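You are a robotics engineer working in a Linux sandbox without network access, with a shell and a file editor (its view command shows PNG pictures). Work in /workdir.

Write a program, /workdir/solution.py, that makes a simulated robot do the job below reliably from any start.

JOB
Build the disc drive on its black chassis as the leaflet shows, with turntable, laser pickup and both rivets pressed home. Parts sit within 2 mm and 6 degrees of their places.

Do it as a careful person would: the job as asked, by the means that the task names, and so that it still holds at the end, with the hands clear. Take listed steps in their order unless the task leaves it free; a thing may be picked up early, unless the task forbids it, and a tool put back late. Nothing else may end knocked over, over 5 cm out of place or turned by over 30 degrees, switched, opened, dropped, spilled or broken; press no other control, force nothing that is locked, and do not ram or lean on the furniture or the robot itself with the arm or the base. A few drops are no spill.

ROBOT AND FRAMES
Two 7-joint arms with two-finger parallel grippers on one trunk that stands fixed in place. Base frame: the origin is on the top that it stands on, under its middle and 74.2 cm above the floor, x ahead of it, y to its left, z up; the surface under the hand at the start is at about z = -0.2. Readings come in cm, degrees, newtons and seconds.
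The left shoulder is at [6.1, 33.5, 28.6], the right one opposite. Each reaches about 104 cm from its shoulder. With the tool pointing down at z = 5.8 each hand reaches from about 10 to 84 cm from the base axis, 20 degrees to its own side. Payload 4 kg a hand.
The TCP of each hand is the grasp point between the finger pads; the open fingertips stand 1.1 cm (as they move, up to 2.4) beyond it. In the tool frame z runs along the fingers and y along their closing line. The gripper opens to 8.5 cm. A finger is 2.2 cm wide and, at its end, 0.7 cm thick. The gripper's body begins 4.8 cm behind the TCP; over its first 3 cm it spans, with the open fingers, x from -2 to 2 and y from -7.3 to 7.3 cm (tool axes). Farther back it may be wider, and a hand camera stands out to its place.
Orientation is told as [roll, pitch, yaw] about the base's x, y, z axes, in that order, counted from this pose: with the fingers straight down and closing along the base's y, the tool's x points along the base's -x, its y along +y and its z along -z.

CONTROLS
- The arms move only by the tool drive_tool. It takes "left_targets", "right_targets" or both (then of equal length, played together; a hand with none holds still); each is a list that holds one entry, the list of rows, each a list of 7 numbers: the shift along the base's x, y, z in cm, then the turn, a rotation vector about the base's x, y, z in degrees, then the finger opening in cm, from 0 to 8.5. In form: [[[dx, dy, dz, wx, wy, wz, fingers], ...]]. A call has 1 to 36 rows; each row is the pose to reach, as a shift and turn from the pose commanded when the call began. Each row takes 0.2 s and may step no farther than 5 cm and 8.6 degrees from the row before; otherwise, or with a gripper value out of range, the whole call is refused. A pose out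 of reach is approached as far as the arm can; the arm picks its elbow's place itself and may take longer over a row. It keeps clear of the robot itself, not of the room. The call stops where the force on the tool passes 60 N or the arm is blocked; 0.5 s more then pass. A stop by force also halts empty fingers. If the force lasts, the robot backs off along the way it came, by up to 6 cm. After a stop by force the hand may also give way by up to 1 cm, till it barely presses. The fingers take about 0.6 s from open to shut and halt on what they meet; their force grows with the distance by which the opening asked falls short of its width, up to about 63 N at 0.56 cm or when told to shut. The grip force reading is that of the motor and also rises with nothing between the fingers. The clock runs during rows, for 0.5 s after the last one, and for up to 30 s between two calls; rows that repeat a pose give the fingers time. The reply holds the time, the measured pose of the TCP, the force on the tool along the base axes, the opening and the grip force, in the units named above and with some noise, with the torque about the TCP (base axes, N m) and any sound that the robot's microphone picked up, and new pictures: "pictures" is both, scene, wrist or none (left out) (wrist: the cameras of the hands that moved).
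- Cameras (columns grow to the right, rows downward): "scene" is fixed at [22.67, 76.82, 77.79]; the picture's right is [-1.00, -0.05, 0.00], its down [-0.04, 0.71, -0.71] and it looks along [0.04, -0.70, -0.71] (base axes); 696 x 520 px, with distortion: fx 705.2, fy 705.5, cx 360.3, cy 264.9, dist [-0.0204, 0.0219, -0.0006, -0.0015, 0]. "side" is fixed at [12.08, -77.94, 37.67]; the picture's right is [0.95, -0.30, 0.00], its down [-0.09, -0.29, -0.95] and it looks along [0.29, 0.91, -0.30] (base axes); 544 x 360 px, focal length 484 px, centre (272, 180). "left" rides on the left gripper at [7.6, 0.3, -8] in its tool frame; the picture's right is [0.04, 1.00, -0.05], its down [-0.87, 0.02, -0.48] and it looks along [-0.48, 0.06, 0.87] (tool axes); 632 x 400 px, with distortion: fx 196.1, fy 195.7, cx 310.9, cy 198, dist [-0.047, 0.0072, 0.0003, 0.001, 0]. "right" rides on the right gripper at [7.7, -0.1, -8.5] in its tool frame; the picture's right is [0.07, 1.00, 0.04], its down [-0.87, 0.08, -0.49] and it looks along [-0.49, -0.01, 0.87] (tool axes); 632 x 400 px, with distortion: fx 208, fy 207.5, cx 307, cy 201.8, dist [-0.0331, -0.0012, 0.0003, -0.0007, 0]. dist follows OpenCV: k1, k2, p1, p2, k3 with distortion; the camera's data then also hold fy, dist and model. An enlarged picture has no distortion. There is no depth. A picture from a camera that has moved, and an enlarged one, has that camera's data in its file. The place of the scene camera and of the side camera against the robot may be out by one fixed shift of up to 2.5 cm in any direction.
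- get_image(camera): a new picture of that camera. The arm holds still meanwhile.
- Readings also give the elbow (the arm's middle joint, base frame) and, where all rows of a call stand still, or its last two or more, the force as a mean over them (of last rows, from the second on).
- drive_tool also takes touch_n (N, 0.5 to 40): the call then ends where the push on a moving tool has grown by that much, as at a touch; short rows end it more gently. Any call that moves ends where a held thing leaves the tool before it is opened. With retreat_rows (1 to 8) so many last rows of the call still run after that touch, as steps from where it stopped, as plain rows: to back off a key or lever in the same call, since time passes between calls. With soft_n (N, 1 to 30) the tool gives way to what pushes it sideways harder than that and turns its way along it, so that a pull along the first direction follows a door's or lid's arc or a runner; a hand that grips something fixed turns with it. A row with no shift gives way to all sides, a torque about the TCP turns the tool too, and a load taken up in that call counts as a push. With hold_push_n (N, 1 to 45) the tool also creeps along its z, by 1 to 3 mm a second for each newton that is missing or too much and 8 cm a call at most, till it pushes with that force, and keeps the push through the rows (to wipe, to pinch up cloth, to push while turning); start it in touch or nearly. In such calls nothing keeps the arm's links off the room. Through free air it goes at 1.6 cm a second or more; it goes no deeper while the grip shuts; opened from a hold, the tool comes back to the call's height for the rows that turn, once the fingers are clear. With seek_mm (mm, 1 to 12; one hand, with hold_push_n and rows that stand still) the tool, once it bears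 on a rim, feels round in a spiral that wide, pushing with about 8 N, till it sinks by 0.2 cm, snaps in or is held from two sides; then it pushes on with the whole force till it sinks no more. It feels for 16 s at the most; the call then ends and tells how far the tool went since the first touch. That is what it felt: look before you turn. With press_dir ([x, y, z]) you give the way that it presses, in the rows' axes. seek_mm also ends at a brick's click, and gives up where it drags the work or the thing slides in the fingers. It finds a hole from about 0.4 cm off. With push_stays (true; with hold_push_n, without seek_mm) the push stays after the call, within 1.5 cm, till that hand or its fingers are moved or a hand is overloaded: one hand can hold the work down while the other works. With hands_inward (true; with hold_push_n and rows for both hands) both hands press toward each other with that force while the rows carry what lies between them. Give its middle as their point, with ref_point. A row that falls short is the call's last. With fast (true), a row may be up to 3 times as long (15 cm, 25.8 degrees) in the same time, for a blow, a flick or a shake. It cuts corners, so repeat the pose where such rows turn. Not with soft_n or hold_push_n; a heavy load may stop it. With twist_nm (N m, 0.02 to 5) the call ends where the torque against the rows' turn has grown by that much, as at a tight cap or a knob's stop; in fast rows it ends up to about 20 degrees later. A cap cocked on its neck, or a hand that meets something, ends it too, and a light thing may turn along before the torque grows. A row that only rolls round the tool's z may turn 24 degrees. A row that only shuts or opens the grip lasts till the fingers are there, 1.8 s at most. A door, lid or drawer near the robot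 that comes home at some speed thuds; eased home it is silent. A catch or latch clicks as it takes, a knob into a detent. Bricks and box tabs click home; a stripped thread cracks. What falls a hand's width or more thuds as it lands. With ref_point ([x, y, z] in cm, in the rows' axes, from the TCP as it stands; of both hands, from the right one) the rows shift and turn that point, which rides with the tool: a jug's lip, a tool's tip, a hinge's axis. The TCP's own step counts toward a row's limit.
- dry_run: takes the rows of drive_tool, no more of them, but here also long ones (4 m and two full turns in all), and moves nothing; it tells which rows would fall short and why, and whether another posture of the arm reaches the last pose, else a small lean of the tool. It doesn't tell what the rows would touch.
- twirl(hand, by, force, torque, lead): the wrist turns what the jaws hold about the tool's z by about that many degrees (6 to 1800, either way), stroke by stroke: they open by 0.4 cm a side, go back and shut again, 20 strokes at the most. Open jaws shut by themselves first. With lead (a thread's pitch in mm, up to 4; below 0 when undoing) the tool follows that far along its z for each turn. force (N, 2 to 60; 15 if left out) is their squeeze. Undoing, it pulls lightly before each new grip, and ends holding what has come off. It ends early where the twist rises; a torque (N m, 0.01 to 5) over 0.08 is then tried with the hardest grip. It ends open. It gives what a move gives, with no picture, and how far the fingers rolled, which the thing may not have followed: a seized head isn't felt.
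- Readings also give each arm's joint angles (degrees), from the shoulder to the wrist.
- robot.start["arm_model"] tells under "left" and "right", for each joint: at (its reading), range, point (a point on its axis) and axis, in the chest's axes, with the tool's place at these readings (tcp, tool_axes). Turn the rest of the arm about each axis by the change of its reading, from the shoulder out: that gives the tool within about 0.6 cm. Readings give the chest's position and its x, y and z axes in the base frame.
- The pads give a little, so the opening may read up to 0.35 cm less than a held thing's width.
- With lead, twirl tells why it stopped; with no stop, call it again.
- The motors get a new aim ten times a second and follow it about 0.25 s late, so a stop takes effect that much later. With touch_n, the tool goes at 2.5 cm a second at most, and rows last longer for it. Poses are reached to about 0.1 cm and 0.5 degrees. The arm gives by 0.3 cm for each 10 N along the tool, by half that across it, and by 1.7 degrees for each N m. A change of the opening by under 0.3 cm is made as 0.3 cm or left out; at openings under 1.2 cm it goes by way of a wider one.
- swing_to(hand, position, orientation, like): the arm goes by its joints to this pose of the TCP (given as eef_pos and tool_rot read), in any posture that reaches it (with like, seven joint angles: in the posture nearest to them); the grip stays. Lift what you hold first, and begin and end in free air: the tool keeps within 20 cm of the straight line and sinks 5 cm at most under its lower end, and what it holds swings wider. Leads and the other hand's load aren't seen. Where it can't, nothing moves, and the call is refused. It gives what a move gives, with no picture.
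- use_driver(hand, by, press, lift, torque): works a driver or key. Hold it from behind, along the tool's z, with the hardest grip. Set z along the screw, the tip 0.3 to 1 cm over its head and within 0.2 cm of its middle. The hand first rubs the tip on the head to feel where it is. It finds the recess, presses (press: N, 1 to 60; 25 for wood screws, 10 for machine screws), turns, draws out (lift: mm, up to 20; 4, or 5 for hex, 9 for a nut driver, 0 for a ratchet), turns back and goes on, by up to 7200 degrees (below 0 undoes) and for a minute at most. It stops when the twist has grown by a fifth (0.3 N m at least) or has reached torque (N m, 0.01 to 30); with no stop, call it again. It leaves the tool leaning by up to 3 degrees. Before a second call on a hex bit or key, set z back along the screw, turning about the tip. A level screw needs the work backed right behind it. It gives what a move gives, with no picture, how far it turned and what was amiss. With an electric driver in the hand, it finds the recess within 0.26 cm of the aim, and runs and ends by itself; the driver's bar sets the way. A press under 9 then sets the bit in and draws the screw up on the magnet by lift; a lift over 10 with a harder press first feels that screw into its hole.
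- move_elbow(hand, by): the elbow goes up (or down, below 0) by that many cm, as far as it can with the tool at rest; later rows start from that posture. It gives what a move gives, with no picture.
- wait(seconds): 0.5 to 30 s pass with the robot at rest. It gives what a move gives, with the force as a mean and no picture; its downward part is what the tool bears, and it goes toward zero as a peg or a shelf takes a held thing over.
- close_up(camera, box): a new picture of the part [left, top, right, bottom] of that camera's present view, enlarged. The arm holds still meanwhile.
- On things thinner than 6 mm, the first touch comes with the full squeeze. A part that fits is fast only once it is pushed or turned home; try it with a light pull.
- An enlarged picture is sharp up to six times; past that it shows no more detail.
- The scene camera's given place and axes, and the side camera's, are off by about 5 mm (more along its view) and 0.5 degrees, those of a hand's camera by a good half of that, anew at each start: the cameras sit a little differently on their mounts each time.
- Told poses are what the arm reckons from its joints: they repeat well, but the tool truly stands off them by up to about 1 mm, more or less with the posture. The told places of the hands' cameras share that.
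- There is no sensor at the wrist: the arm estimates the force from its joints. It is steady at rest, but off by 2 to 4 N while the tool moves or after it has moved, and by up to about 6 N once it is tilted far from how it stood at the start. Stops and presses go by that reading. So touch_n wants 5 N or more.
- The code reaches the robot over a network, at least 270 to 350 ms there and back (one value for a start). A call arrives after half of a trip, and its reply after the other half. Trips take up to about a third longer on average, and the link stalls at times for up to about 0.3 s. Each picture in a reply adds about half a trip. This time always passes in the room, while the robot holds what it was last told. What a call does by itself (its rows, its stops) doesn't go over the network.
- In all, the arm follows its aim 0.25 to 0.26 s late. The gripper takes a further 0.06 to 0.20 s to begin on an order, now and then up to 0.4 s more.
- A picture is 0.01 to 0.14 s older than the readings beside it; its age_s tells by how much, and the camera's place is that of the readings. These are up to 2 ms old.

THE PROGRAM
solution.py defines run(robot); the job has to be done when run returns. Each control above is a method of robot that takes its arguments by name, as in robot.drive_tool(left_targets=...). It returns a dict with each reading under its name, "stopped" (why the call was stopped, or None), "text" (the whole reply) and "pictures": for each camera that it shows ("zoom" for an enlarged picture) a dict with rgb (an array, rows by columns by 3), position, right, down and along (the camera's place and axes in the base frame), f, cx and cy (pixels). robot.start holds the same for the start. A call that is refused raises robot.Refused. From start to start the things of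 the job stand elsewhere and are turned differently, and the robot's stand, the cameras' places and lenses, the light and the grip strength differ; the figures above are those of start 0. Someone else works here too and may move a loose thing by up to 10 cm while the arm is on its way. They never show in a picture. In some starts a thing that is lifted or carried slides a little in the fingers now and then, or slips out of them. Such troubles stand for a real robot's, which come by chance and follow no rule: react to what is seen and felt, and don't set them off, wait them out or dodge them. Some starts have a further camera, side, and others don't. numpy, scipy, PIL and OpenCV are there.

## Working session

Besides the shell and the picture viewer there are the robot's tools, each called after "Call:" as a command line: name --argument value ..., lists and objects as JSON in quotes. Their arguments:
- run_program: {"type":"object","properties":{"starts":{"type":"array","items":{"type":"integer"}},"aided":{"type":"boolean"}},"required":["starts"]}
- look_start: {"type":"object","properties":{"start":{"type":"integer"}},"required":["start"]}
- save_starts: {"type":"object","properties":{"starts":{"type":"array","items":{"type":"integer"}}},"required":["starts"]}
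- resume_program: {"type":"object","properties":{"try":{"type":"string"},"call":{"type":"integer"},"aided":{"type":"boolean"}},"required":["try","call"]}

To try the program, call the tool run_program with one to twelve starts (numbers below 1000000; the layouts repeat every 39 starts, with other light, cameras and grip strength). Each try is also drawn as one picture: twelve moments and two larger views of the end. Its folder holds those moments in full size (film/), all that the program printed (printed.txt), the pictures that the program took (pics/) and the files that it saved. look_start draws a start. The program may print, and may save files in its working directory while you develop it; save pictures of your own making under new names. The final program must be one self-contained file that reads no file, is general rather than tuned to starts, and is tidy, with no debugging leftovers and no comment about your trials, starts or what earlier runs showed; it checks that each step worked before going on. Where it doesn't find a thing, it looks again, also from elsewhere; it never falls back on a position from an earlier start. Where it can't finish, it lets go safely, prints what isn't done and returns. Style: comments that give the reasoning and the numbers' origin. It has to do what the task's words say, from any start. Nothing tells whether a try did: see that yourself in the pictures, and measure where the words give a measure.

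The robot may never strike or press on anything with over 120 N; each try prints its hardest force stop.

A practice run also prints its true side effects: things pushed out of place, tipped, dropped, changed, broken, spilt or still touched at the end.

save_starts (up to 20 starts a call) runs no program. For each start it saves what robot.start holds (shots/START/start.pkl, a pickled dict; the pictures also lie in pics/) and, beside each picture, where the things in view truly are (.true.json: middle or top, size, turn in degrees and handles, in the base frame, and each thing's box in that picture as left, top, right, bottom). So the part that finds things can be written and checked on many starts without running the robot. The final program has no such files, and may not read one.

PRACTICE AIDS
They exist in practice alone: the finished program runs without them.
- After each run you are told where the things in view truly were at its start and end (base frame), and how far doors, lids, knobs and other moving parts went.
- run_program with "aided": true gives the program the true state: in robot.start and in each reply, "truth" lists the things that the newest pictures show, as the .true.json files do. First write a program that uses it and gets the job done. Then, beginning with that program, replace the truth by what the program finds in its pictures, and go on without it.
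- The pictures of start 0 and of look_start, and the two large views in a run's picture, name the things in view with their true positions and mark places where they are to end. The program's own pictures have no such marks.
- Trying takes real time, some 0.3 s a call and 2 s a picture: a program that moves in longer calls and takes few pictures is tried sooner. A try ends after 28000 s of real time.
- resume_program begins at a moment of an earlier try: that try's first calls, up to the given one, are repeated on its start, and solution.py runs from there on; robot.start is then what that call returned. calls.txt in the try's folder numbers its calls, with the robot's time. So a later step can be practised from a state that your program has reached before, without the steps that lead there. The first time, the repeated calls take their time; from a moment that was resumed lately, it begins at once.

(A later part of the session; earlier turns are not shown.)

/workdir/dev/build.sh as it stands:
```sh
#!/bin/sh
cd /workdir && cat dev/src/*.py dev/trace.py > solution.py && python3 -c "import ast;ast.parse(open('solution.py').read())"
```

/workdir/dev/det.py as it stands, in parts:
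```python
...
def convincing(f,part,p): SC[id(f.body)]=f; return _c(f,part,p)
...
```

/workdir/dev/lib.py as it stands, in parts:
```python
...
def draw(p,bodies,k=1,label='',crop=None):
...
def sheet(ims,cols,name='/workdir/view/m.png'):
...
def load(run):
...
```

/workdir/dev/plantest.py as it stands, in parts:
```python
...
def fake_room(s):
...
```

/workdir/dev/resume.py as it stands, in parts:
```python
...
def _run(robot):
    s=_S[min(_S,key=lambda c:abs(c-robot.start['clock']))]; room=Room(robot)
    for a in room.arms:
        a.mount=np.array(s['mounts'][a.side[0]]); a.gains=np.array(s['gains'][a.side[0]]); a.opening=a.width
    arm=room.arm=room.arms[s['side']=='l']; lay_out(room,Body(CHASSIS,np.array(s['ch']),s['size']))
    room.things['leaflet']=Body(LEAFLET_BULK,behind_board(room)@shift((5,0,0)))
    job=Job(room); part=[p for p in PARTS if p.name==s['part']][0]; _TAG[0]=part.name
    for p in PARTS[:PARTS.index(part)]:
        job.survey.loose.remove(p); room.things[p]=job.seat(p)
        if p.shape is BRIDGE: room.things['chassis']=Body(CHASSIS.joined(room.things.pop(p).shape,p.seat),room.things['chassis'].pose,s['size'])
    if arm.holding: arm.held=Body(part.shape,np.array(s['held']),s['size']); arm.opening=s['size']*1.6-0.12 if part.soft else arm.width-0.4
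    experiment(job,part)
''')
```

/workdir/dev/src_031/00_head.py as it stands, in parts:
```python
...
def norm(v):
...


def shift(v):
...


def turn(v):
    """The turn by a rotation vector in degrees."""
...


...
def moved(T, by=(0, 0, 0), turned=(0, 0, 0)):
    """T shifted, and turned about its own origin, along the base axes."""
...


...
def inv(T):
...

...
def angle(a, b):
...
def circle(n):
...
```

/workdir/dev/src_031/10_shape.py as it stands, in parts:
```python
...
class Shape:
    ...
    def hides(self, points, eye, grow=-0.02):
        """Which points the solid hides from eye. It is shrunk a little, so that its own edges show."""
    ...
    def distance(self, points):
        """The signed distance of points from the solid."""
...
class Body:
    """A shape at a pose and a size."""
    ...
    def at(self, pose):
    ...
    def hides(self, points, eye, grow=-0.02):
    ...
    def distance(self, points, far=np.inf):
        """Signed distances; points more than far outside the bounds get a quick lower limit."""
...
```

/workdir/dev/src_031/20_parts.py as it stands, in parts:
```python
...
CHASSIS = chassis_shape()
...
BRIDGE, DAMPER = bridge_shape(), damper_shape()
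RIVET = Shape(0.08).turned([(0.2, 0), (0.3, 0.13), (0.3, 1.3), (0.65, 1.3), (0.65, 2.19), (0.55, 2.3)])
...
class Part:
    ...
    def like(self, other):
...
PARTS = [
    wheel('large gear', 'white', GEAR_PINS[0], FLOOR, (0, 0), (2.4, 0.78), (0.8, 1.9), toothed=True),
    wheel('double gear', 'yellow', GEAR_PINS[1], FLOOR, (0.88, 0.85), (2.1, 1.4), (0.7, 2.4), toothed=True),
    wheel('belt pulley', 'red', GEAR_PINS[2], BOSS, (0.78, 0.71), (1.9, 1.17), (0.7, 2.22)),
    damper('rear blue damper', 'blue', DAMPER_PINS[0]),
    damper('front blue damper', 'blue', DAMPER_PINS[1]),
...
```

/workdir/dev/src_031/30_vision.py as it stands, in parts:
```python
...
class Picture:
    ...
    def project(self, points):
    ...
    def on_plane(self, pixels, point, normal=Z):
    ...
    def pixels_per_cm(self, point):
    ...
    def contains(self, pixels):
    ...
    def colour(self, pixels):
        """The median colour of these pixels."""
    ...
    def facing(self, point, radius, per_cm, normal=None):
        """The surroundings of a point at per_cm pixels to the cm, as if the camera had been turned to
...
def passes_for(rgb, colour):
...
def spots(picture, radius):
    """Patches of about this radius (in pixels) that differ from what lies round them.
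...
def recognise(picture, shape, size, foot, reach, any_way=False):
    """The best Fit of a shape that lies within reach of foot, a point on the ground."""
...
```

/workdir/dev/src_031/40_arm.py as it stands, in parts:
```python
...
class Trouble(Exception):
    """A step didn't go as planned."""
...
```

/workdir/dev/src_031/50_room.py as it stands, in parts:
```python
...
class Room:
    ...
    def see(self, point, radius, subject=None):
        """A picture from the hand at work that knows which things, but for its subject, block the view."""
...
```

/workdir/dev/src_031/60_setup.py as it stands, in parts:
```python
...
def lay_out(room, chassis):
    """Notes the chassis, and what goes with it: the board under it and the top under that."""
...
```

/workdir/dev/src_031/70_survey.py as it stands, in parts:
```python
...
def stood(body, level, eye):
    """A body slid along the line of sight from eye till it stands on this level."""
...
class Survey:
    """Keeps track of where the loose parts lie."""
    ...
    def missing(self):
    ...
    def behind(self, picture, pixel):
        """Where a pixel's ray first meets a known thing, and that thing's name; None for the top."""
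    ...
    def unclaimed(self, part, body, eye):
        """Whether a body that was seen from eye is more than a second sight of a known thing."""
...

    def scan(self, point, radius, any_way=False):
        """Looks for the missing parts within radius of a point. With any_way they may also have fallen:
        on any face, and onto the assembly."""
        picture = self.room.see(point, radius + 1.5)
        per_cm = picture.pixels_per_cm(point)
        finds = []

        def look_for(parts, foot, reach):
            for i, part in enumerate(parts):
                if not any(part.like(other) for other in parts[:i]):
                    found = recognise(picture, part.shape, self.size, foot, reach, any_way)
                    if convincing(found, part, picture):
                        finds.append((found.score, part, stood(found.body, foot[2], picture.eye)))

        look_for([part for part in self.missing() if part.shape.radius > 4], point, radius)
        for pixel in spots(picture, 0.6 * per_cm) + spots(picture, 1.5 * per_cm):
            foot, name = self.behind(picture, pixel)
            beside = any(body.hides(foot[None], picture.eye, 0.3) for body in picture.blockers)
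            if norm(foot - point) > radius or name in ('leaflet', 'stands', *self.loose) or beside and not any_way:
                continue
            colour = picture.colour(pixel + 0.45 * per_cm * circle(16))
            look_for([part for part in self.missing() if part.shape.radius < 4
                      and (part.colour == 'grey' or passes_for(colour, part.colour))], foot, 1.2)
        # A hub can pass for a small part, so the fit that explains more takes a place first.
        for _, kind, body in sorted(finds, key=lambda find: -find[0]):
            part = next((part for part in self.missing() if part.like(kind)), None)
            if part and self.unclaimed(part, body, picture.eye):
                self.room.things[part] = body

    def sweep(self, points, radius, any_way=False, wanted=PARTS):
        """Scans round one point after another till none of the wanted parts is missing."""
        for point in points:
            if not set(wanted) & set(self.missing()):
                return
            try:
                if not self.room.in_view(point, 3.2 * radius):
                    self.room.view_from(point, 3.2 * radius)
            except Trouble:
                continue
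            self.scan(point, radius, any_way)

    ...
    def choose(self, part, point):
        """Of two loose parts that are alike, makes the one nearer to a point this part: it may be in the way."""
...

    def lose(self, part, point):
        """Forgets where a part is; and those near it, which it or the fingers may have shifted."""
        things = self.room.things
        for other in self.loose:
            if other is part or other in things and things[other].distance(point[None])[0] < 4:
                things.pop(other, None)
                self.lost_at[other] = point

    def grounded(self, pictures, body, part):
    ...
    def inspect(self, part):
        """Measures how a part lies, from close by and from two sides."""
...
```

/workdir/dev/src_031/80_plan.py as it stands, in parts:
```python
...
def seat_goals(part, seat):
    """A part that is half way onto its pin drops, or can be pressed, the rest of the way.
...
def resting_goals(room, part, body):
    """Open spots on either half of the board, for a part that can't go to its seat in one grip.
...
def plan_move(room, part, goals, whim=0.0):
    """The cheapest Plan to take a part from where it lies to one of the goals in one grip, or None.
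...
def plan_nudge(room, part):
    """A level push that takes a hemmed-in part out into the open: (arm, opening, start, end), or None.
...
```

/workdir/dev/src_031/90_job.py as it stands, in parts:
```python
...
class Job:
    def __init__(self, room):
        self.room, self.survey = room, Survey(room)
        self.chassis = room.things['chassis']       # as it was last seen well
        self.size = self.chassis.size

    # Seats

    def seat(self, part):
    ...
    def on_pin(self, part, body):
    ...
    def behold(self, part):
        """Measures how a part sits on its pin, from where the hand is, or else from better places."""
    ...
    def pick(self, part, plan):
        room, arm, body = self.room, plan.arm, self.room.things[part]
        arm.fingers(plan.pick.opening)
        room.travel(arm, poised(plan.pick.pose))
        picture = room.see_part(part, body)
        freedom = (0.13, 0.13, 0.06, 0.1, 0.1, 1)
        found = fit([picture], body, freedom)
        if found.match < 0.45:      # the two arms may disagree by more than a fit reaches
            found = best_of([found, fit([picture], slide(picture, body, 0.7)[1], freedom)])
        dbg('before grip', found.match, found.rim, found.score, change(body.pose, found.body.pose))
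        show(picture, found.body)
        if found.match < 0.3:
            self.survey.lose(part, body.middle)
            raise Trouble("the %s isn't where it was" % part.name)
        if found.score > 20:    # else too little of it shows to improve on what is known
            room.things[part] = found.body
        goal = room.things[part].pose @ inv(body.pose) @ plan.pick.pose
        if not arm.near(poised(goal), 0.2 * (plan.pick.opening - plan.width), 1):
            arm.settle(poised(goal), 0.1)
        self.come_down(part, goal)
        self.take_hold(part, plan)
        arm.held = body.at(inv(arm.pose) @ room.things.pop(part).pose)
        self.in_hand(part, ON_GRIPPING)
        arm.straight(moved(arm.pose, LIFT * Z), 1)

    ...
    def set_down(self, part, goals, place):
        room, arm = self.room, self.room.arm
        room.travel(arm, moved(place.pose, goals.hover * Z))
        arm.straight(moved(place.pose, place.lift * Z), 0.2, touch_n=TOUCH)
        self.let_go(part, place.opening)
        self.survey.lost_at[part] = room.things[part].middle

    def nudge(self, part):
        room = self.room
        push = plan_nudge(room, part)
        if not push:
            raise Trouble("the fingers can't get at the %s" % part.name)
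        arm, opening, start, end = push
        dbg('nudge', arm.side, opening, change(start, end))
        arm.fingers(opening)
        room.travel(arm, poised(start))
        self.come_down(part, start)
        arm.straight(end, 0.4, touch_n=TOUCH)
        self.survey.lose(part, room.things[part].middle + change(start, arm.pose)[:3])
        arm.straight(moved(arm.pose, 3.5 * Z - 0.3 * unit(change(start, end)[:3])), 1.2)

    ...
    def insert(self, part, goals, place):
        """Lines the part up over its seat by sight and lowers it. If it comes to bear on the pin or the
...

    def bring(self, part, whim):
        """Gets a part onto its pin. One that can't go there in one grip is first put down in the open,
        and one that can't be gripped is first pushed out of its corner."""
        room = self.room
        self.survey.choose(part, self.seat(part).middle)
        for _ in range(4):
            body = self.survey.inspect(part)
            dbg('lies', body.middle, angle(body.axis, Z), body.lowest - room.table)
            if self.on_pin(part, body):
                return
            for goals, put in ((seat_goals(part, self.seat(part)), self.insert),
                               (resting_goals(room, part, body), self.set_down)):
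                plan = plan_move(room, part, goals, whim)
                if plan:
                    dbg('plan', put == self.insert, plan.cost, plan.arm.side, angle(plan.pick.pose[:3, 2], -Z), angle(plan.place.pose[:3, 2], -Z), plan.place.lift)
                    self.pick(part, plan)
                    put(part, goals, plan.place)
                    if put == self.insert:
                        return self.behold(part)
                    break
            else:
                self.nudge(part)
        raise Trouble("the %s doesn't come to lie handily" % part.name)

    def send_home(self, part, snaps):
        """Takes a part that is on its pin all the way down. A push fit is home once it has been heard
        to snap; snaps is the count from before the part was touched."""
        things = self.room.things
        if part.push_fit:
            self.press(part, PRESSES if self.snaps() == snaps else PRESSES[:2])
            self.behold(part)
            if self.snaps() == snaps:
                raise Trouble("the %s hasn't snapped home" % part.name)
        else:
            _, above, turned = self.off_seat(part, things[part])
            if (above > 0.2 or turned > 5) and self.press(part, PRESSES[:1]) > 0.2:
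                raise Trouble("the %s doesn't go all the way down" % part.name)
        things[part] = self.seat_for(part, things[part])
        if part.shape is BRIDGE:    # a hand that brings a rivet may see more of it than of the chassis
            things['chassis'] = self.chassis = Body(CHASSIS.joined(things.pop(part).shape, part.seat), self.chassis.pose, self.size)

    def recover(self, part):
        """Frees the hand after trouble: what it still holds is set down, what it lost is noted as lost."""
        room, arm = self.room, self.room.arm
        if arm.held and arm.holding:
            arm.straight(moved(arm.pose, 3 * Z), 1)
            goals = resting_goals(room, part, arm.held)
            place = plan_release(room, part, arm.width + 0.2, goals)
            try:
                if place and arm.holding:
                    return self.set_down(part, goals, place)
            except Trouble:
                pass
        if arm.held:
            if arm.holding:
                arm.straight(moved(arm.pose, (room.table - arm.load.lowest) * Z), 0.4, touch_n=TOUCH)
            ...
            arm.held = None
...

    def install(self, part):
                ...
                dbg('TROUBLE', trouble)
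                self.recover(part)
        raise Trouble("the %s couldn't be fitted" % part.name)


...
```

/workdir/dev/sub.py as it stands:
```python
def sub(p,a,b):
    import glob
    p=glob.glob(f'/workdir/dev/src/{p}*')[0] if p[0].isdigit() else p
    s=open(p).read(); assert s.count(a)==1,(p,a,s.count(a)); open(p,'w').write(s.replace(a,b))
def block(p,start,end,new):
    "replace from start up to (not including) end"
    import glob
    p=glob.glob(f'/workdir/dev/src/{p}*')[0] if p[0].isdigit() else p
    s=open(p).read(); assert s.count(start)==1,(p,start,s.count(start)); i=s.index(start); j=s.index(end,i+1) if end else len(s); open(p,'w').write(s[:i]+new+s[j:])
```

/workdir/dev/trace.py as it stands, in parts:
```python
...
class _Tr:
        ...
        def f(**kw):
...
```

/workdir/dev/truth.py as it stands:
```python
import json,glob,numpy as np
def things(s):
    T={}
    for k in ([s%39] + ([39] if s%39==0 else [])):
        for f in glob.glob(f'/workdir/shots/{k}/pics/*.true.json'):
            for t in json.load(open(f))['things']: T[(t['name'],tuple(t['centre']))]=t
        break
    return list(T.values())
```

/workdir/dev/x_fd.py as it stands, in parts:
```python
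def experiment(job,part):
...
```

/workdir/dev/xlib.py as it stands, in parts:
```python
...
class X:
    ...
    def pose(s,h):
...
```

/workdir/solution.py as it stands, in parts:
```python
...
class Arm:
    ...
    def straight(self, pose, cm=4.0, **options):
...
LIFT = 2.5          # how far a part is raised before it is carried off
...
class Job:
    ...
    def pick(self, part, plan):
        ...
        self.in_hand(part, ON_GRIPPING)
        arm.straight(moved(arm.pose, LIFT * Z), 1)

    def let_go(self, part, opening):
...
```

```bash
cd /workdir && python3 - <<'E'
exec(open('dev/lib.py').read())
P=load('031_start180'); ims=[]
pt=np.array([29,24.5,0.2])
for i,p in enumerate(P):
    if p.contains(p.project(pt[None]))[0] and p.pixels_per_cm(pt)>9 and not p.blockers[0].hides(pt[None],p.eye)[0]:
        ims.append((i,p))
print([(i,p.tag[-10:],int(p.pixels_per_cm(pt))) for i,p in ims])
sel=ims[:4]+[x for x in ims if 'gr2' in x[1].tag and 'front blue' in x[1].tag][:4]
sheet([draw(p.facing(pt,5,30),[],1.2,str(i)) for i,p in sel],4)
E
```

```text
[(12, '', 10), (13, '', 11), (26, '', 11), (29, '', 12), (30, '', 14), (32, '', 13), (67, 'lue damper', 13), (69, 'lue damper', 12), (70, 'lue damper', 10), (72, 'lue damper', 13), (75, 'lue damper', 12), (76, 'lue damper', 14), (90, 'lue damper', 11), (91, 'amper:_gr2', 30), (92, 'amper:_gr2', 30), (97, 'lue damper', 13), (99, 'lue damper', 12), (100, 'lue damper', 10), (102, 'lue damper', 13), (105, 'lue damper', 12), (106, 'lue damper', 14), (118, 'lue damper', 13), (120, 'lue damper', 11), (122, 'lue damper', 11), (123, 'lue damper', 12), (125, 'lue damper', 13), (126, 'lue damper', 14), (127, 'lue damper', 14), (136, 'lue damper', 10), (137, 'lue damper', 11), (138, 'lue damper', 10), (139, 'lue damper', 11), (150, 'lue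 damper', 11), (153, 'lue damper', 12), (154, 'lue damper', 14), (156, 'lue damper', 12), (157, 'lue damper', 11), (158, 'lue damper', 9), (159, 'lue damper', 11), (160, 'lue damper', 10), (161, 'lue damper', 11), (172, 'lue damper', 11), (175, 'lue damper', 12), (176, 'lue damper', 14), (178, 'lue damper', 12), (179, 'amper:_gr2', 29), (180, 'amper:_gr2', 29), (181, 'lue damper', 11), (182, 'lue damper', 11), (195, 'lue damper', 11), (198, 'lue damper', 12), (199, 'lue damper', 14), (201, 'lue damper', 12), (202, 'amper:_gr2', 29), (203, 'amper:_gr2', 29), (204, 'amper:_gr2', 29), (205, 'amper:_gr2', 29), (206, 'amper:_gr2', 29), (207, 'amper:_gr2', 29), (208, 'lue damper', 11), (209, 'lue damper', 11), (222, 'lue damper', 11), (225, 'lue damper', 12), (226, 'lue damper', 14), (228, 'lue damper', 12), (229, 'amper:_gr2', 29), (230, 'amper:_gr2', 29), (231, 'amper:_gr2', 29), (232, 'amper:_gr2', 29), (233, 'amper:_gr2', 29), (234, 'amper:_gr2', 29)]
```

View /workdir/view/m.png

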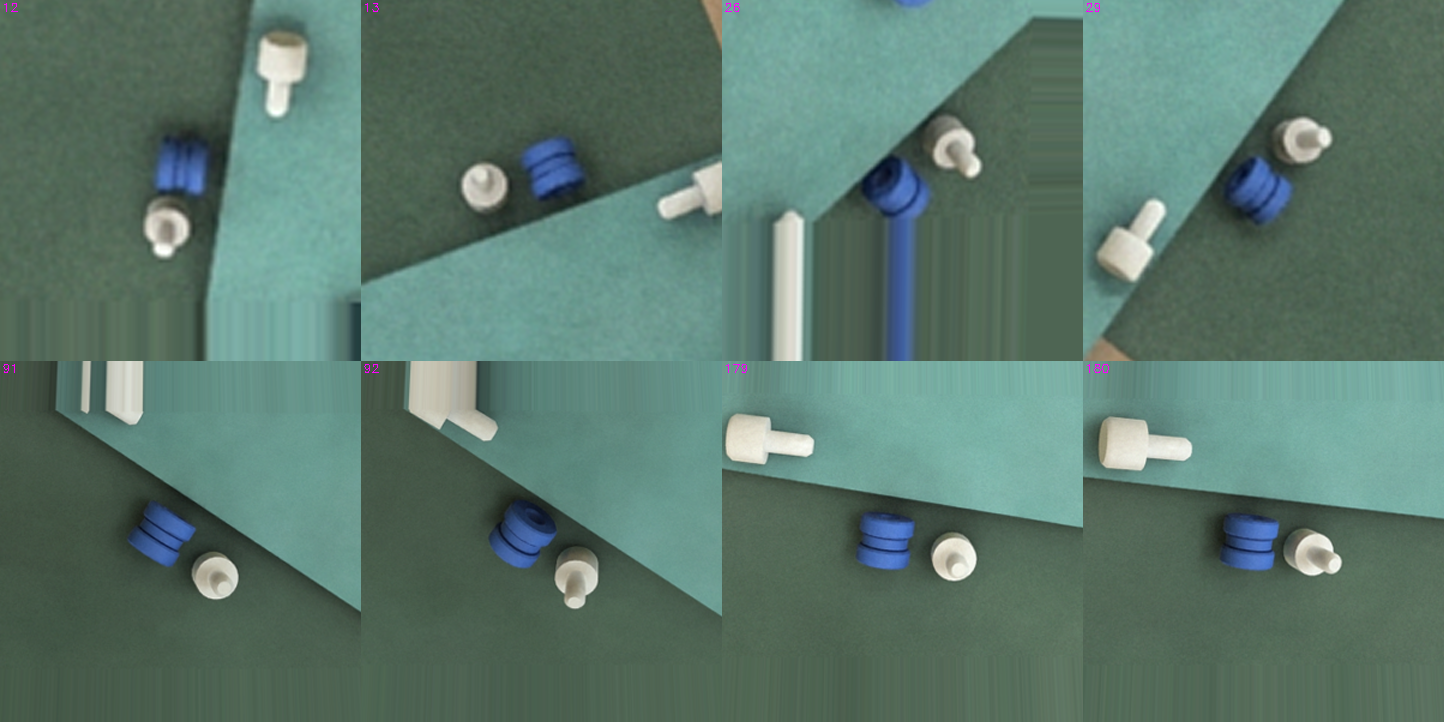

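```bash
cd /workdir && cat > /tmp/a.py <<'E'
exec(open('dev/lib.py').read())
P=load('031_start180'); pt=np.array([29.5,24.5,0.1])
for i in (12,13,29,30,32,67,69,70,72,75,76,90):
    p=P[i]; k=p.pixels_per_cm(p.z['point']); u=p.project(pt)
    S=np.array(spots(p,.6*k)+spots(p,1.5*k)); d=norm(S-u)/k; px=S[d.argmin()]
    foot=p.on_plane(u,-0.66*Z); f=recognise(p,DAMPER,0.93,foot,1.2)
    print(i,'dist to centre %.1f'%norm(foot-p.z['point']),'spot %.2f'%d.min(),len(S),passes_for(p.colour(px+.45*k*circle(16)),'blue'),'fit %.2f %.2f %.1f'%(f.match,f.rim,f.score),convincing(f,PARTS[3],p),'tilt %d'%angle(f.body.axis,Z))
E
OMP_NUM_THREADS=1 python3 /tmp/a.py; cat dev/det.py | head -40
```

```text
12 dist to centre 14.7 spot 0.22 131 True fit 0.26 0.36 -22.3 False tilt 31
13 dist to centre 6.9 spot 0.38 62 True fit 0.48 0.50 0.6 False tilt 102
29 dist to centre 10.9 spot 0.37 104 True fit 0.42 0.46 -1.2 False tilt 50
30 dist to centre 21.2 spot 0.64 124 False fit 0.48 0.47 15.0 True tilt 92
32 dist to centre 8.7 spot 0.36 53 True fit 0.39 0.40 -5.0 False tilt 21
67 dist to centre 24.0 spot 0.38 172 True fit 0.32 0.43 -17.1 False tilt 14
69 dist to centre 6.9 spot 0.45 65 True fit 0.44 0.37 -3.8 False tilt 87
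70 dist to centre 14.6 spot 0.58 87 True fit 0.39 0.40 -9.0 False tilt 88
72 dist to centre 8.7 spot 0.30 38 True fit 0.40 0.43 -1.3 False tilt 22
75 dist to centre 10.8 spot 0.26 63 True fit 0.45 0.45 4.1 False tilt 19
76 dist to centre 17.3 spot 0.33 53 True fit 0.51 0.46 16.4 True tilt 87
90 dist to centre 7.0 spot 0.38 42 True fit 0.49 0.54 15.1 True tilt 91
exec(open('dev/lib.py').read())
CAL=pickle.load(open('dev/cal.pkl','rb'))
def kind(p): return {'damper':'rubber damper','rivet':'push rivet','turntable':'disc turntable'}.get(p.name.split()[-1],p.name)
class R: pass
_c=convincing; SC={}
def convincing(f,part,p): SC[id(f.body)]=f; return _c(f,part,p)
for r in list(CAL)[int(sys.argv[1])::2]:
    P,ch=calibrated(r); room=R(); room.things={}; lay_out(room,ch); room.things['leaflet']=Body(LEAFLET_STRIP,behind_board(room))
    S=Survey(room); t0=time.time()
    for p in [p for p in P if p.tag=='tile']:
        p.blockers+=[b for n,b in room.things.items() if n=='chassis' or n in PARTS]
        room.see=lambda *a:p; S.scan(np.r_[p.z['point'][:2],ch.pose[2,3]],17)
    T=things(start_of(r)); o=[]
    for part in PARTS:
        if part not in room.things: o.append('MISSING '+part.name); continue
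        b=room.things[part]; c=[t for t in T if t['name']==kind(part)]
        if not c: continue
        t=min(c,key=lambda t:norm(b.middle-t['centre'])); d=b.middle-t['centre']; f=SC[id(b)]; dt=angle(b.axis,Z)-t['tilt']
        if norm(d)>.35 or abs(dt)>12: o.append(f'{part.name} d{d} tilt {angle(b.axis,Z):.0f}/{t["tilt"]} s{f.score:.0f} r{f.rim:.2f}')
    print(r,'%.0fs'%(time.time()-t0),[int(SC[id(room.things[p])].score) for p in PARTS if p in room.things],*o,sep='\n   ' if o else ' ',flush=True)
```

```bash
cd /workdir && python3 - <<'E'
exec(open('dev/sub.py').read())
block('70',"    def scan(self","    def sweep(",'''    def scan(self, point, radius, thorough=False):
        """Looks for the missing parts within radius of a point. A thorough look allows for parts that have
        fallen, on any face and onto the assembly, and enlarges the likeliest spot for a part that is faint."""
        picture = self.room.see(point, radius + 1.5)
        per_cm = picture.pixels_per_cm(point)
        finds, hints = [], collections.defaultdict(list)

        def look_for(parts, foot, reach, picture=picture):
            for i, part in enumerate(parts):
                if not any(part.like(other) for other in parts[:i]):
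                    found = recognise(picture, part.shape, self.size, foot, reach, thorough)
                    body = stood(found.body, foot[2], picture.eye)
                    if convincing(found, part, picture):
                        finds.append((found.score, part, body))
                    elif thorough and found.rim > 0.3 and self.unclaimed(part, body, picture.eye):
                        hints[part].append((found.match, picture.on_plane(picture.project(body.middle), foot)))

        look_for([part for part in self.missing() if part.shape.radius > 4], point, radius)
        for pixel in spots(picture, 0.6 * per_cm) + spots(picture, 1.5 * per_cm):
            foot, name = self.behind(picture, pixel)
            beside = any(body.hides(foot[None], picture.eye, 0.3) for body in picture.blockers)
            if norm(foot - point) > radius or name in ('leaflet', 'stands', *self.loose) or beside and not thorough:
                continue
            colour = picture.colour(pixel + 0.45 * per_cm * circle(16))
            look_for([part for part in self.missing() if part.shape.radius < 4
                      and (part.colour == 'grey' or passes_for(colour, part.colour))], foot, 1.2)
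        for part, places in hints.items():
            foot = max(places, key=lambda place: place[0])[1]
            dbg('hint', part.name, foot)
            look_for([part], foot, 1.2, self.room.see(foot, part.shape.radius + 3))
        # A hub can pass for a small part, so the fit that explains more takes a place first.
        for _, kind, body in sorted(finds, key=lambda find: -find[0]):
            part = next((part for part in self.missing() if part.like(kind)), None)
            if part and self.unclaimed(part, body, picture.eye):
                self.room.things[part] = body

''')
sub('70',"def sweep(self, points, radius, any_way=False, wanted=PARTS):","def sweep(self, points, radius, thorough=False, wanted=PARTS):")
sub('70',"self.scan(point, radius, any_way)","self.scan(point, radius, thorough)")
sub('70','''    def lose(self, part, point):
        """Forgets where a part is; and those near it, which it or the fingers may have shifted."""
        things = self.room.things
        for other in self.loose:
            if other is part or other in things and things[other].distance(point[None])[0] < 4:
                things.pop(other, None)
                self.lost_at[other] = point
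''','''    def neighbours(self, part, point):
        """The other loose parts within 4 of a point, the nearest first."""
        gaps = {other: body.distance(point[None])[0] for other, body in self.room.things.items() if other in self.loose}
        return sorted((other for other in gaps if other is not part and gaps[other] < 4), key=gaps.get)

    def lose(self, part, point):
        """Forgets where a part is; and those near it, which it or the fingers may have shifted."""
        for other in [part] + self.neighbours(part, point):
            self.room.things.pop(other, None)
            self.lost_at[other] = point
''')
block('90',"    def nudge(self, part):","        dbg('nudge'",'''    def nudge(self, part, arm, opening, start, end):
        room = self.room
''')
block('90',"    def bring(self","    def send_home(",'''    def clear_away(self, part, whim):
        """Puts a part down in the open, or else pushes it out of its corner; tells whether there was a way."""
        room = self.room
        goals = resting_goals(room, part, room.things[part])
        if plan := plan_move(room, part, goals, whim):
            dbg('plan', False, plan.cost, plan.arm.side, angle(plan.pick.pose[:3, 2], -Z), angle(plan.place.pose[:3, 2], -Z), plan.place.lift)
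            self.pick(part, plan)
            self.set_down(part, goals, plan.place)
        elif plan := plan_nudge(room, part):
            self.nudge(part, *plan)
        return bool(plan)

    def bring(self, part, whim):
        """Gets a part onto its pin. One that can't go there in one grip is first got into the open; if the
        fingers can't get at it at all, a neighbour has to make way."""
        room, survey = self.room, self.survey
        survey.choose(part, self.seat(part).middle)
        for _ in range(5):
            body = survey.inspect(part)
            dbg('lies', body.middle, angle(body.axis, Z), body.lowest - room.table)
            if self.on_pin(part, body):
                return
            goals = seat_goals(part, self.seat(part))
            if plan := plan_move(room, part, goals, whim):
                dbg('plan', True, plan.cost, plan.arm.side, angle(plan.pick.pose[:3, 2], -Z), angle(plan.place.pose[:3, 2], -Z), plan.place.lift)
                self.pick(part, plan)
                self.insert(part, goals, plan.place)
                return self.behold(part)
            if not (self.clear_away(part, whim) or any(survey.inspect(other) and self.clear_away(other, whim)
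                                                       for other in survey.neighbours(part, body.middle))):
                raise Trouble("the fingers can't get at the %s" % part.name)
        raise Trouble("the %s doesn't come to lie handily" % part.name)

''')
sub('90',"""        self.size = self.chassis.size
""","""        self.size = self.chassis.size
        self.picked = None                          # the part that was last taken up
""")
sub('90',"        arm.held = body.at(inv(arm.pose) @ room.things.pop(part).pose)\n","        self.picked, arm.held = part, body.at(inv(arm.pose) @ room.things.pop(part).pose)\n")
sub('90',"""    def recover(self, part):""","""    def recover(self):""")
sub('90',"""        room, arm = self.room, self.room.arm
        if arm.held and arm.holding:""","""        room, arm, part = self.room, self.room.arm, self.picked
        if arm.held and arm.holding:""")
sub('90',"self.recover(part)","self.recover()")
sub('dev/resume.py',"    experiment(job,part)\n","    job.picked=part; experiment(job,part)\n")
E
cat > /tmp/a.py <<'E'
import sys; sys.argv=['x','']
exec(open('dev/plantest.py').read())
def dbg(*a): print(*a)
P=load('031_start180'); room,ch=fake_room(24)
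ch=Body(CHASSIS,*[p for p in P if 'sight_seat' in p.tag][0].z['bodies'][0]); lay_out(room,ch)
for p in PARTS[:4]: room.things.pop(p)
d=PARTS[4]; room.things[d]=Body(DAMPER,*P[91].z['bodies'][0])
r=PARTS[-1]; b=Body(RIVET,turn(180*Y),ch.size); room.things[r]=b.at(moved(b.pose,(27.55,24.95,room.table-b.lowest)))
for p,xy in zip(PARTS[5:7],((21.4,14.3,.2),(18,20.5,-.6))): room.things[p]=Body(DAMPER,shift(xy),ch.size)
S=Survey(room); print([p.name for p in S.neighbours(d,room.things[d].middle)])
def pl(p):
    t=time.time(); q=plan_move(room,p,resting_goals(room,p,room.things[p])); print(p.name,q and (q.cost,q.arm.side,q.width,[angle(s.pose[:3,2],-Z) for s in (q.pick,q.place)]),bool(plan_nudge(room,p)),time.time()-t)
pl(d); pl(r); room.things.pop(r); pl(d)
p=PARTS[9]; print(room.things[p].middle)
Q=load('016_start102'); room.things[p]=Body(p.shape,*[q for q in Q if q.tag=='laser pickup:pick'][0].z['bodies'][0]); b=room.things[p]; print(b.middle,b.lowest-room.table)
room.things[p]=b.at(moved(b.pose,(room.table-b.lowest)*Z)); pl(p)
E
OMP_NUM_THREADS=1 python3 /tmp/a.py
```

```text
['front rivet', 'rear rivet']
front blue damper None False 10.429421663284302
front rivet (np.float64(22.224627442493283), 'right', np.float64(1.2097926683810614), [np.float64(0.0), np.float64(60.00000000000001)]) True 6.7571492195129395
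front blue damper (np.float64(14.11379462623644), 'right', np.float64(1.488975591853614), [np.float64(12.222314841972931), np.float64(45.00000000000001)]) True 3.3883883953094482
[18.4  -2.    0.62]
[18.46 -2.05  0.84] 0.1140345947659569
laser pickup (np.float64(7.980694233524861), 'right', np.float64(2.218683894792142), [np.float64(20.04593069898522), np.float64(14.999999999999996)]) False 2.175459384918213
```

```bash
cd /workdir && for a in "171 large" "172 motor" "182 turntable" "184 laser" "173 rear.rivet"; do set -- $a; echo "--- $a"; grep -n "" runs/031_start$1/log.txt | grep -B7 -A5 TROUBLE | cut -d: -f2- | cut -c1-170; done
```

```text
--- 171 large
inspect 0.57 0.98 255.66
grounded [0.0, -0.0, -0.09, -0.01, 0.08, -0.0]
lies [42.34, 26.91, 1.66] 0.0 0.96
plan True 4.62 left 0.0 0.0 0.0
  #62 137/208s l drive 1  [39.77, 35.34, 12.83] [11.5, 18.7, 122.0] F [-1.5, -0.9, -0.2] w 2.77 0.0 q [-39, 27, -22, 117, -15, 45, 89]  
  #63 139/210s l drive 4  [42.37, 26.92, 6.25] [0.2, 0.2, 125.0] F [-0.1, 0.8, 2.0] w 2.77 0.2 q [7, 31, -2, 120, 2, 29, 43]  
before grip 0.08 0.0 -117.16 [-0.26, 0.07, -0.01, 0.0, -0.0, 0.0]
TROUBLE the large gear isn't where it was
  #65 141/212s l drive 1  [42.35, 26.93, 6.29] [-0.2, 0.0, 124.9] F [-1.4, 0.5, 0.8] w 3.23 0.0 q [8, 30, -2, 120, 2, 28, 43]  
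== large gear 1
  #66 143/213s l drive 3  [39.69, 30.28, 14.9] [0.0, 0.2, 119.8] F [0.4, -0.6, 0.3] w 8.48 0.1 q [0, 17, -5, 119, 2, 43, 53]  
scan [42.34, 26.91, 0.64] (7, True) 3s [('large gear', [39.4, 27.2, 1.7]), ('rear rivet', [46.1, 30.6, 1.4])]
  #68 146/218s l drive 1  [36.73, 30.68, 15.36] [0.0, 0.3, 119.8] F [0.3, -1.3, 1.3] w 8.48 0.0 q [0, 13, -5, 124, 1, 42, 54]  
--- 172 motor
  #221 406/539s r drive 11  [39.43, -11.81, 9.01] [-0.4, -0.1, 178.0] F [3.1, -0.2, 0.5] w 5.53 0.0 q [42, 29, 14, 114, -12, 37, -21]  
  #222 409/541s r drive 10  [34.72, -4.73, 9.92] [0.0, 0.0, 108.4] F [2.1, 0.3, 1.4] w 5.53 0.1 q [69, 32, 36, 112, -27, 43, -89]  
  #223 410/542s r move_ 1 {'by': 2.4175547323750024} [34.76, -4.74, 9.96] [0.0, -0.1, 108.6] F [1.6, 0.9, 2.0] w 5.53 0.0 q [59, 29, 20, 112, -16, 40, -100]  
  #224 412/543s r drive 5  [33.52, -3.29, 7.16] [0.1, 0.0, 92.9] F [2.2, 0.3, 2.4] w 5.53 0.1 q [63, 33, 23, 113, -21, 37, -113]  
in hand 0.05 0.04 -304.45 [0.0, -0.0, -0.0, -0.0, 0.0, 0.01]
in hand 0.05 0.03 -261.45 [-0.0, 0.0, 0.79, -0.0, 0.0, -0.0]
in hand 0.06 0.06 -275.75 [0.02, 0.1, 0.62, 4.69, -0.93, 0.09]
TROUBLE the motor frame doesn't show between the fingers
  #226 415/547s r drive 1  [33.51, -3.3, 7.18] [0.1, -0.1, 92.9] F [2.6, 0.2, 2.4] w 6.05 0.0 q [63, 33, 23, 113, -21, 37, -113]  
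  #227 416/547s r drive 2  [33.52, -3.29, 10.21] [0.1, -0.1, 92.9] F [0.7, 2.3, 1.0] w 6.05 0.0 q [65, 30, 25, 112, -19, 41, -115]  
== motor frame 1
  #228 418/548s r drive 2  [32.68, 0.49, 14.12] [0.0, -0.2, 90.1] F [1.5, 0.8, 0.4] w 8.51 0.1 q [71, 28, 28, 105, -17, 50, -124]  
scan [33.51, -2.51, 0.48] (7, True) 2s []
--- 182 turntable
inspect 0.54 0.46 66.23
grounded [0.03, -0.01, -0.07, -0.59, -1.41, -0.0]
lies [34.11, -37.67, 0.63] 0.0 0.88
plan True 9.18 right 15.0 14.96 0.0
  #251 460/609s r drive 1  [34.81, -29.22, 9.01] [0.1, 22.0, 89.7] F [-1.9, 0.5, -0.3] w 3.76 0.1 q [45, 28, 23, 127, 16, 36, -127]  
  #252 462/611s r drive 5  [33.96, -37.89, 4.91] [-0.1, 14.9, 66.8] F [-1.6, 0.1, 0.7] w 3.76 0.0 q [20, 31, 22, 132, 5, 24, -119]  
before grip 0.01 0.01 -131.2 [0.96, 0.07, 0.01, -0.0, -0.0, 0.0]
TROUBLE the turntable isn't where it was
  #254 464/613s r drive 1  [33.99, -37.87, 4.88] [-0.1, 15.1, 66.7] F [-1.5, 0.1, 1.2] w 4.24 0.1 q [21, 31, 22, 131, 5, 24, -119]  
== turntable 1
  #255 466/614s r drive 3  [36.74, -34.76, 13.43] [0.0, -0.1, 60.0] F [-1.7, -0.5, -0.8] w 8.51 0.1 q [9, 15, 15, 126, -6, 38, -109]  
scan [34.11, -37.67, -0.02] (7, True) 2s [('turntable', [36.0, -31.2, 0.7])]
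  #257 469/617s r drive 2  [38.71, -27.94, 12.2] [0.0, 0.1, 60.0] F [-2.6, -1.3, -0.4] w 8.51 0.0 q [17, 19, 11, 123, -6, 37, -122]  
--- 184 laser
inspect 0.63 0.68 243.18
grounded [-0.02, 0.04, -0.19, 1.87, 0.37, -0.15]
lies [31.68, -21.39, 0.62] 0.0 0.94
plan True 3.5 left 0.0 0.06 0.0
  #257 464/601s l drive 1  [27.68, -15.75, 11.77] [19.2, 10.8, 151.9] F [1.1, 1.4, -0.9] w 3.48 0.1 q [64, 32, 7, 107, -35, 26, 0]  
  #258 466/604s l drive 4  [31.69, -21.43, 4.6] [-0.2, -0.2, 143.8] F [0.3, 0.3, 1.2] w 3.48 0.0 q [74, 55, 20, 70, -19, 58, -15]  
before grip 0.01 0.01 -156.58 [-0.25, 1.08, 0.0, -0.0, 0.0, -0.19]
TROUBLE the laser pickup isn't where it was
  #260 468/605s l drive 1  [31.66, -21.46, 4.62] [0.0, 0.0, 143.8] F [0.6, 0.3, 1.1] w 3.96 0.0 q [74, 55, 20, 70, -19, 57, -15]  
== laser pickup 1
  #261 469/606s l drive 3  [27.94, -20.57, 13.92] [0.2, 0.3, 149.8] F [1.3, -0.1, -2.2] w 8.52 0.1 q [80, 45, 24, 72, -18, 65, -24]  
scan [31.68, -21.39, -0.12] (7, True) 4s [('clamp bridge', [25.7, -20.1, 0.5])]
  #263 474/613s l drive 5  [30.77, -22.84, 32.83] [0.0, 0.3, 150.0] F [1.5, 0.9, -0.8] w 8.48 0.0 q [73, 45, 23, 34, -16, 101, -29]  
--- 173 rear.rivet
inspect 0.6 0.75 67.08
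grounded [0.04, -0.0, -0.24, -5.34, -0.84, -0.88]
lies [20.13, -14.84, 0.99] 89.13 1.15
plan True 18.75 left 29.13 59.86 0.77
  #401 693/869s l drive 1  [17.21, -9.0, 12.1] [-22.1, -0.1, 90.1] F [2.5, -2.4, 0.3] w 2.31 0.1 q [110, 32, 29, 109, 10, 40, -3]  
  #402 695/871s l drive 9  [20.38, -16.57, 5.13] [0.0, -29.2, 98.9] F [-1.1, -0.3, -0.7] w 2.31 0.0 q [81, 66, 16, 50, -9, 93, 12]  
before grip 0.02 0.03 -77.26 [0.59, 1.55, -0.01, 0.0, 0.0, 0.09]
TROUBLE the rear rivet isn't where it was
  #404 697/873s l drive 1  [20.33, -16.52, 5.1] [0.0, -29.1, 98.7] F [-0.3, 0.5, -0.1] w 2.83 0.1 q [81, 65, 16, 51, -9, 93, 12]  
  #405 698/874s l drive 2  [20.31, -16.54, 8.06] [0.0, -29.1, 98.7] F [-0.9, -0.8, -1.9] w 2.83 0.0 q [81, 63, 16, 50, -9, 96, 12]  
== rear rivet 1
  #406 700/875s l drive 5  [21.68, -9.21, 13.46] [0.0, 0.1, 89.8] F [1.0, -2.7, -1.6] w 8.53 0.1 q [79, 30, 14, 100, -9, 49, 29]  
scan [20.13, -14.84, 0.1] (7, True) 1s []
```

```bash
cd /workdir && awk '/== motor frame 0/{d=1} /== turntable 0/{d=0} d' runs/031_start172/log.txt | cut -c1-175 | grep -v "^in hand" | head -48; awk '/== rear rivet 1/{d=1} /== front rivet 0/{d=0} d' runs/031_start173/log.txt | grep -E "^(scan|lies|grounded)" | cut -c1-175
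```

```text
== motor frame 0
  #210 389/521s r drive 5  [43.2, -22.77, 18.22] [0.0, 0.3, -90.1] F [0.8, 1.6, 0.6] w 8.51 0.0 q [5, 19, -11, 108, 4, 52, 70]  
inspect 0.76 0.89 539.41
  #212 391/524s r drive 3  [43.06, -28.75, 16.08] [0.0, 22.0, -90.2] F [1.9, 1.6, -0.6] w 8.51 0.0 q [-34, 26, -31, 113, -12, 47, 104]  
inspect 0.73 0.71 898.35
grounded [-0.01, 0.0, 0.03, 0.14, 0.76, 0.02]
lies [42.14, -20.41, 1.42] 0.0 0.94
plan True 6.21 right 0.0 0.13 0.0
  #214 394/526s r drive 1  [43.08, -28.75, 16.07] [0.0, 21.9, -90.3] F [2.1, 1.7, -0.3] w 6.91 0.1 q [-34, 26, -31, 113, -12, 47, 103]  
  #215 396/528s r drive 6  [42.43, -19.74, 4.74] [0.1, -0.1, -112.5] F [1.5, 1.2, 1.5] w 6.91 0.0 q [17, 34, -3, 116, 3, 28, 43]  
before grip 0.71 0.72 460.51 [0.01, 0.02, -0.05, 0.05, -0.04, -0.01]
  #217 399/530s r drive 8 {'touch_n': 7} [42.42, -19.71, 2.5] [0.1, -0.1, -112.4] F [2.0, 1.8, 3.4] w 6.91 0.1 q [18, 37, -2, 117, 4, 24, 43]  
  #218 400/532s r drive 1  [42.43, -19.72, 2.54] [-0.3, 0.2, -112.4] F [1.9, 2.4, 2.1] w 5.92 27.2 q [17, 37, -3, 117, 4, 25, 44]  
gripped 5.94 5.92 27.2
  #220 403/537s r drive 3  [42.46, -19.65, 5.01] [-0.5, 0.4, -112.4] F [1.5, -0.1, 0.3] w 5.53 0.1 q [16, 34, -4, 116, 3, 29, 44] stopped in row 3 (right hand): the held thing
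  #221 406/539s r drive 11  [39.43, -11.81, 9.01] [-0.4, -0.1, 178.0] F [3.1, -0.2, 0.5] w 5.53 0.0 q [42, 29, 14, 114, -12, 37, -21]  
  #222 409/541s r drive 10  [34.72, -4.73, 9.92] [0.0, 0.0, 108.4] F [2.1, 0.3, 1.4] w 5.53 0.1 q [69, 32, 36, 112, -27, 43, -89]  
  #223 410/542s r move_ 1 {'by': 2.4175547323750024} [34.76, -4.74, 9.96] [0.0, -0.1, 108.6] F [1.6, 0.9, 2.0] w 5.53 0.0 q [59, 29, 20, 112, -16, 40, -100]  
  #224 412/543s r drive 5  [33.52, -3.29, 7.16] [0.1, 0.0, 92.9] F [2.2, 0.3, 2.4] w 5.53 0.1 q [63, 33, 23, 113, -21, 37, -113]  
TROUBLE the motor frame doesn't show between the fingers
  #226 415/547s r drive 1  [33.51, -3.3, 7.18] [0.1, -0.1, 92.9] F [2.6, 0.2, 2.4] w 6.05 0.0 q [63, 33, 23, 113, -21, 37, -113]  
  #227 416/547s r drive 2  [33.52, -3.29, 10.21] [0.1, -0.1, 92.9] F [0.7, 2.3, 1.0] w 6.05 0.0 q [65, 30, 25, 112, -19, 41, -115]  
== motor frame 1
  #228 418/548s r drive 2  [32.68, 0.49, 14.12] [0.0, -0.2, 90.1] F [1.5, 0.8, 0.4] w 8.51 0.1 q [71, 28, 28, 105, -17, 50, -124]  
scan [33.51, -2.51, 0.48] (7, True) 2s []
  #230 422/552s r drive 4  [32.04, 8.41, 31.02] [0.3, 21.9, 90.3] F [-0.2, 1.5, 2.1] w 8.51 0.0 q [75, 42, 29, 50, -5, 108, -140]  
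scan [33.51, -2.51, 0.48] (13, True) 3s []
  #232 425/557s r drive 4  [38.62, 5.91, 15.1] [0.2, 22.1, 90.1] F [0.3, 1.3, 3.1] w 8.51 0.0 q [70, 50, 28, 66, -6, 84, -136]  
scan [39.51, -2.51, 0.48] (8, True) 2s []
  #234 429/561s r drive 2  [32.55, 11.92, 15.12] [-0.1, 22.1, 90.0] F [1.7, 1.0, 1.7] w 8.51 0.1 q [76, 53, 27, 59, -9, 89, -144]  
scan [33.51, 3.49, 0.48] (8, True) 2s []
  #236 432/565s r drive 4  [25.56, 5.12, 15.47] [11.1, 18.9, 121.9] F [2.9, 2.5, 0.8] w 8.51 0.0 q [80, 40, 19, 83, -2, 77, -121]  
scan [27.51, -2.51, 0.48] (8, True) 3s []
  #238 436/570s r drive 2  [31.54, -0.78, 15.42] [11.2, 19.0, 121.7] F [0.4, 3.1, 3.0] w 8.51 0.1 q [72, 37, 21, 89, 0, 72, -113]  
scan [33.51, -8.51, 0.48] (8, True) 2s []
  #240 440/574s r drive 6  [42.47, -15.28, 34.24] [11.3, 18.7, 121.7] F [1.1, 1.3, 3.5] w 8.51 0.1 q [55, 22, 26, 77, 8, 93, -90]  
scan [42.81, -26.19, 0.48] (14, False) 11s [('motor frame', [42.3, -20.4, 1.6]), ('turntable', [30.0, -30.7, 1.7]), ('laser pickup', [40.5, -29.3, 0.3]), ('clamp bridge', [24.
  #242 451/591s r drive 12  [32.87, -28.23, 34.11] [19.7, 10.8, 62.0] F [3.2, 2.4, 3.8] w 8.51 0.1 q [39, 12, 41, 92, -7, 100, -116]  
scan [21.84, -27.31, 0.48] (14, False) 2s []
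  #244 455/595s r drive 5  [32.03, -10.4, 34.17] [19.7, 10.8, 62.1] F [1.5, 1.9, 1.7] w 8.51 0.1 q [56, 19, 36, 83, -19, 101, -139]  
scan [20.88, -9.33, 0.48] (14, False) 2s [('disc clamper', [22.0, -1.5, 1.5]), ('rear rivet', [15.1, -1.0, 0.7])]
  #246 458/598s r drive 3  [39.54, -9.22, 35.97] [0.3, 0.1, 60.0] F [-0.4, 1.5, 1.1] w 8.51 0.1 q [63, 14, 38, 82, -9, 86, -145]  
scan [41.85, -8.22, 0.48] (14, False) 1s []
  #248 461/601s r drive 4  [39.37, 7.73, 35.89] [-0.2, 0.2, 90.0] F [1.4, 1.0, 1.4] w 8.51 0.0 q [65, 31, 29, 56, -14, 95, -130]  
scan [40.9, 9.76, 0.48] (14, False) 1s []
  #250 465/604s r drive 5  [19.63, 6.15, 35.85] [-0.2, -0.1, 120.0] F [1.3, -0.1, 0.4] w 8.51 0.0 q [85, 13, 19, 81, -4, 85, -125]  
scan [19.93, 8.64, 0.48] (14, False) 2s []
  #252 469/608s r drive 10  [20.05, 10.26, 35.05] [-10.0, 1.4, -171.9] F [2.5, 1.4, 0.6] w 8.51 0.1 q [75, 12, 8, 85, -5, 73, -58]  
scan [20.13, -14.84, 0.1] (7, True) 1s []
scan [20.13, -14.84, 0.1] (13, True) 5s [('rear rivet', [21.7, -22.6, 0.7])]
grounded [0.0, -0.03, -0.14, -1.03, -0.17, 0.03]
lies [21.66, -22.63, 0.81] 88.59 0.97
```

```bash
cd /workdir && python3 - <<'E'
exec(open('dev/sub.py').read())
sub('90',"""        arm.straight(moved(arm.pose, LIFT * Z), 1)
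""","""        if arm.straight(moved(arm.pose, LIFT * Z), 1):
            raise Trouble("the %s didn't come up with the fingers" % part.name)
""")
E
sh dev/build.sh; python3 -m pyflakes solution.py 2>/dev/null | head; python3 -c "
import ast;ast.parse(open('solution.py').read())"; grep -n "any_way" dev/src/70_survey.py
```

```text
124:        self.sweep(self.on_board(MORE_TILES[::-way]), 12, any_way=True)
```

```bash
cd /workdir && sed -i 's/12, any_way=True)/12, thorough=True)/' dev/src/70_survey.py && sh dev/build.sh && cat > /tmp/a.py <<'E'
import sys; sys.argv=['x','']
exec(open('dev/plantest.py').read())
def dbg(*a): print(*a)
P=load('031_start180'); room,ch=fake_room(24)
ch=Body(CHASSIS,*[p for p in P if 'sight_seat' in p.tag][0].z['bodies'][0]); lay_out(room,ch)
for p in PARTS: room.things.pop(p,None)
S=Survey(room); q=[P[69]]
room.see=lambda pt,r,*a: q.pop() if q else P[91]
S.scan(P[69].z['point'],12,True); print([(p.name,b.middle) for p,b in room.things.items() if p in PARTS])
E
OMP_NUM_THREADS=1 python3 /tmp/a.py
```

```text
hint motor frame [26.07 21.02  0.18]
hint clamp bridge [29.25 25.7   0.18]
hint turntable [32.45 22.38  0.2 ]
hint laser pickup [32.08 22.68  0.2 ]
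hint rear blue damper [29.46 24.99 -0.6 ]
hint large gear [27.96 24.88 -0.6 ]
hint rear rivet [21.3  14.82  0.2 ]
[('rear orange damper', array([21.23, 14.47,  0.96])), ('front orange damper', array([17.79, 20.82,  0.23])), ('rear rivet', array([32.61, 22.31,  0.81])), ('front rivet', array([27.46, 25.05,  0.48])), ('rear blue damper', array([29.57, 24.59,  0.19]))]
```

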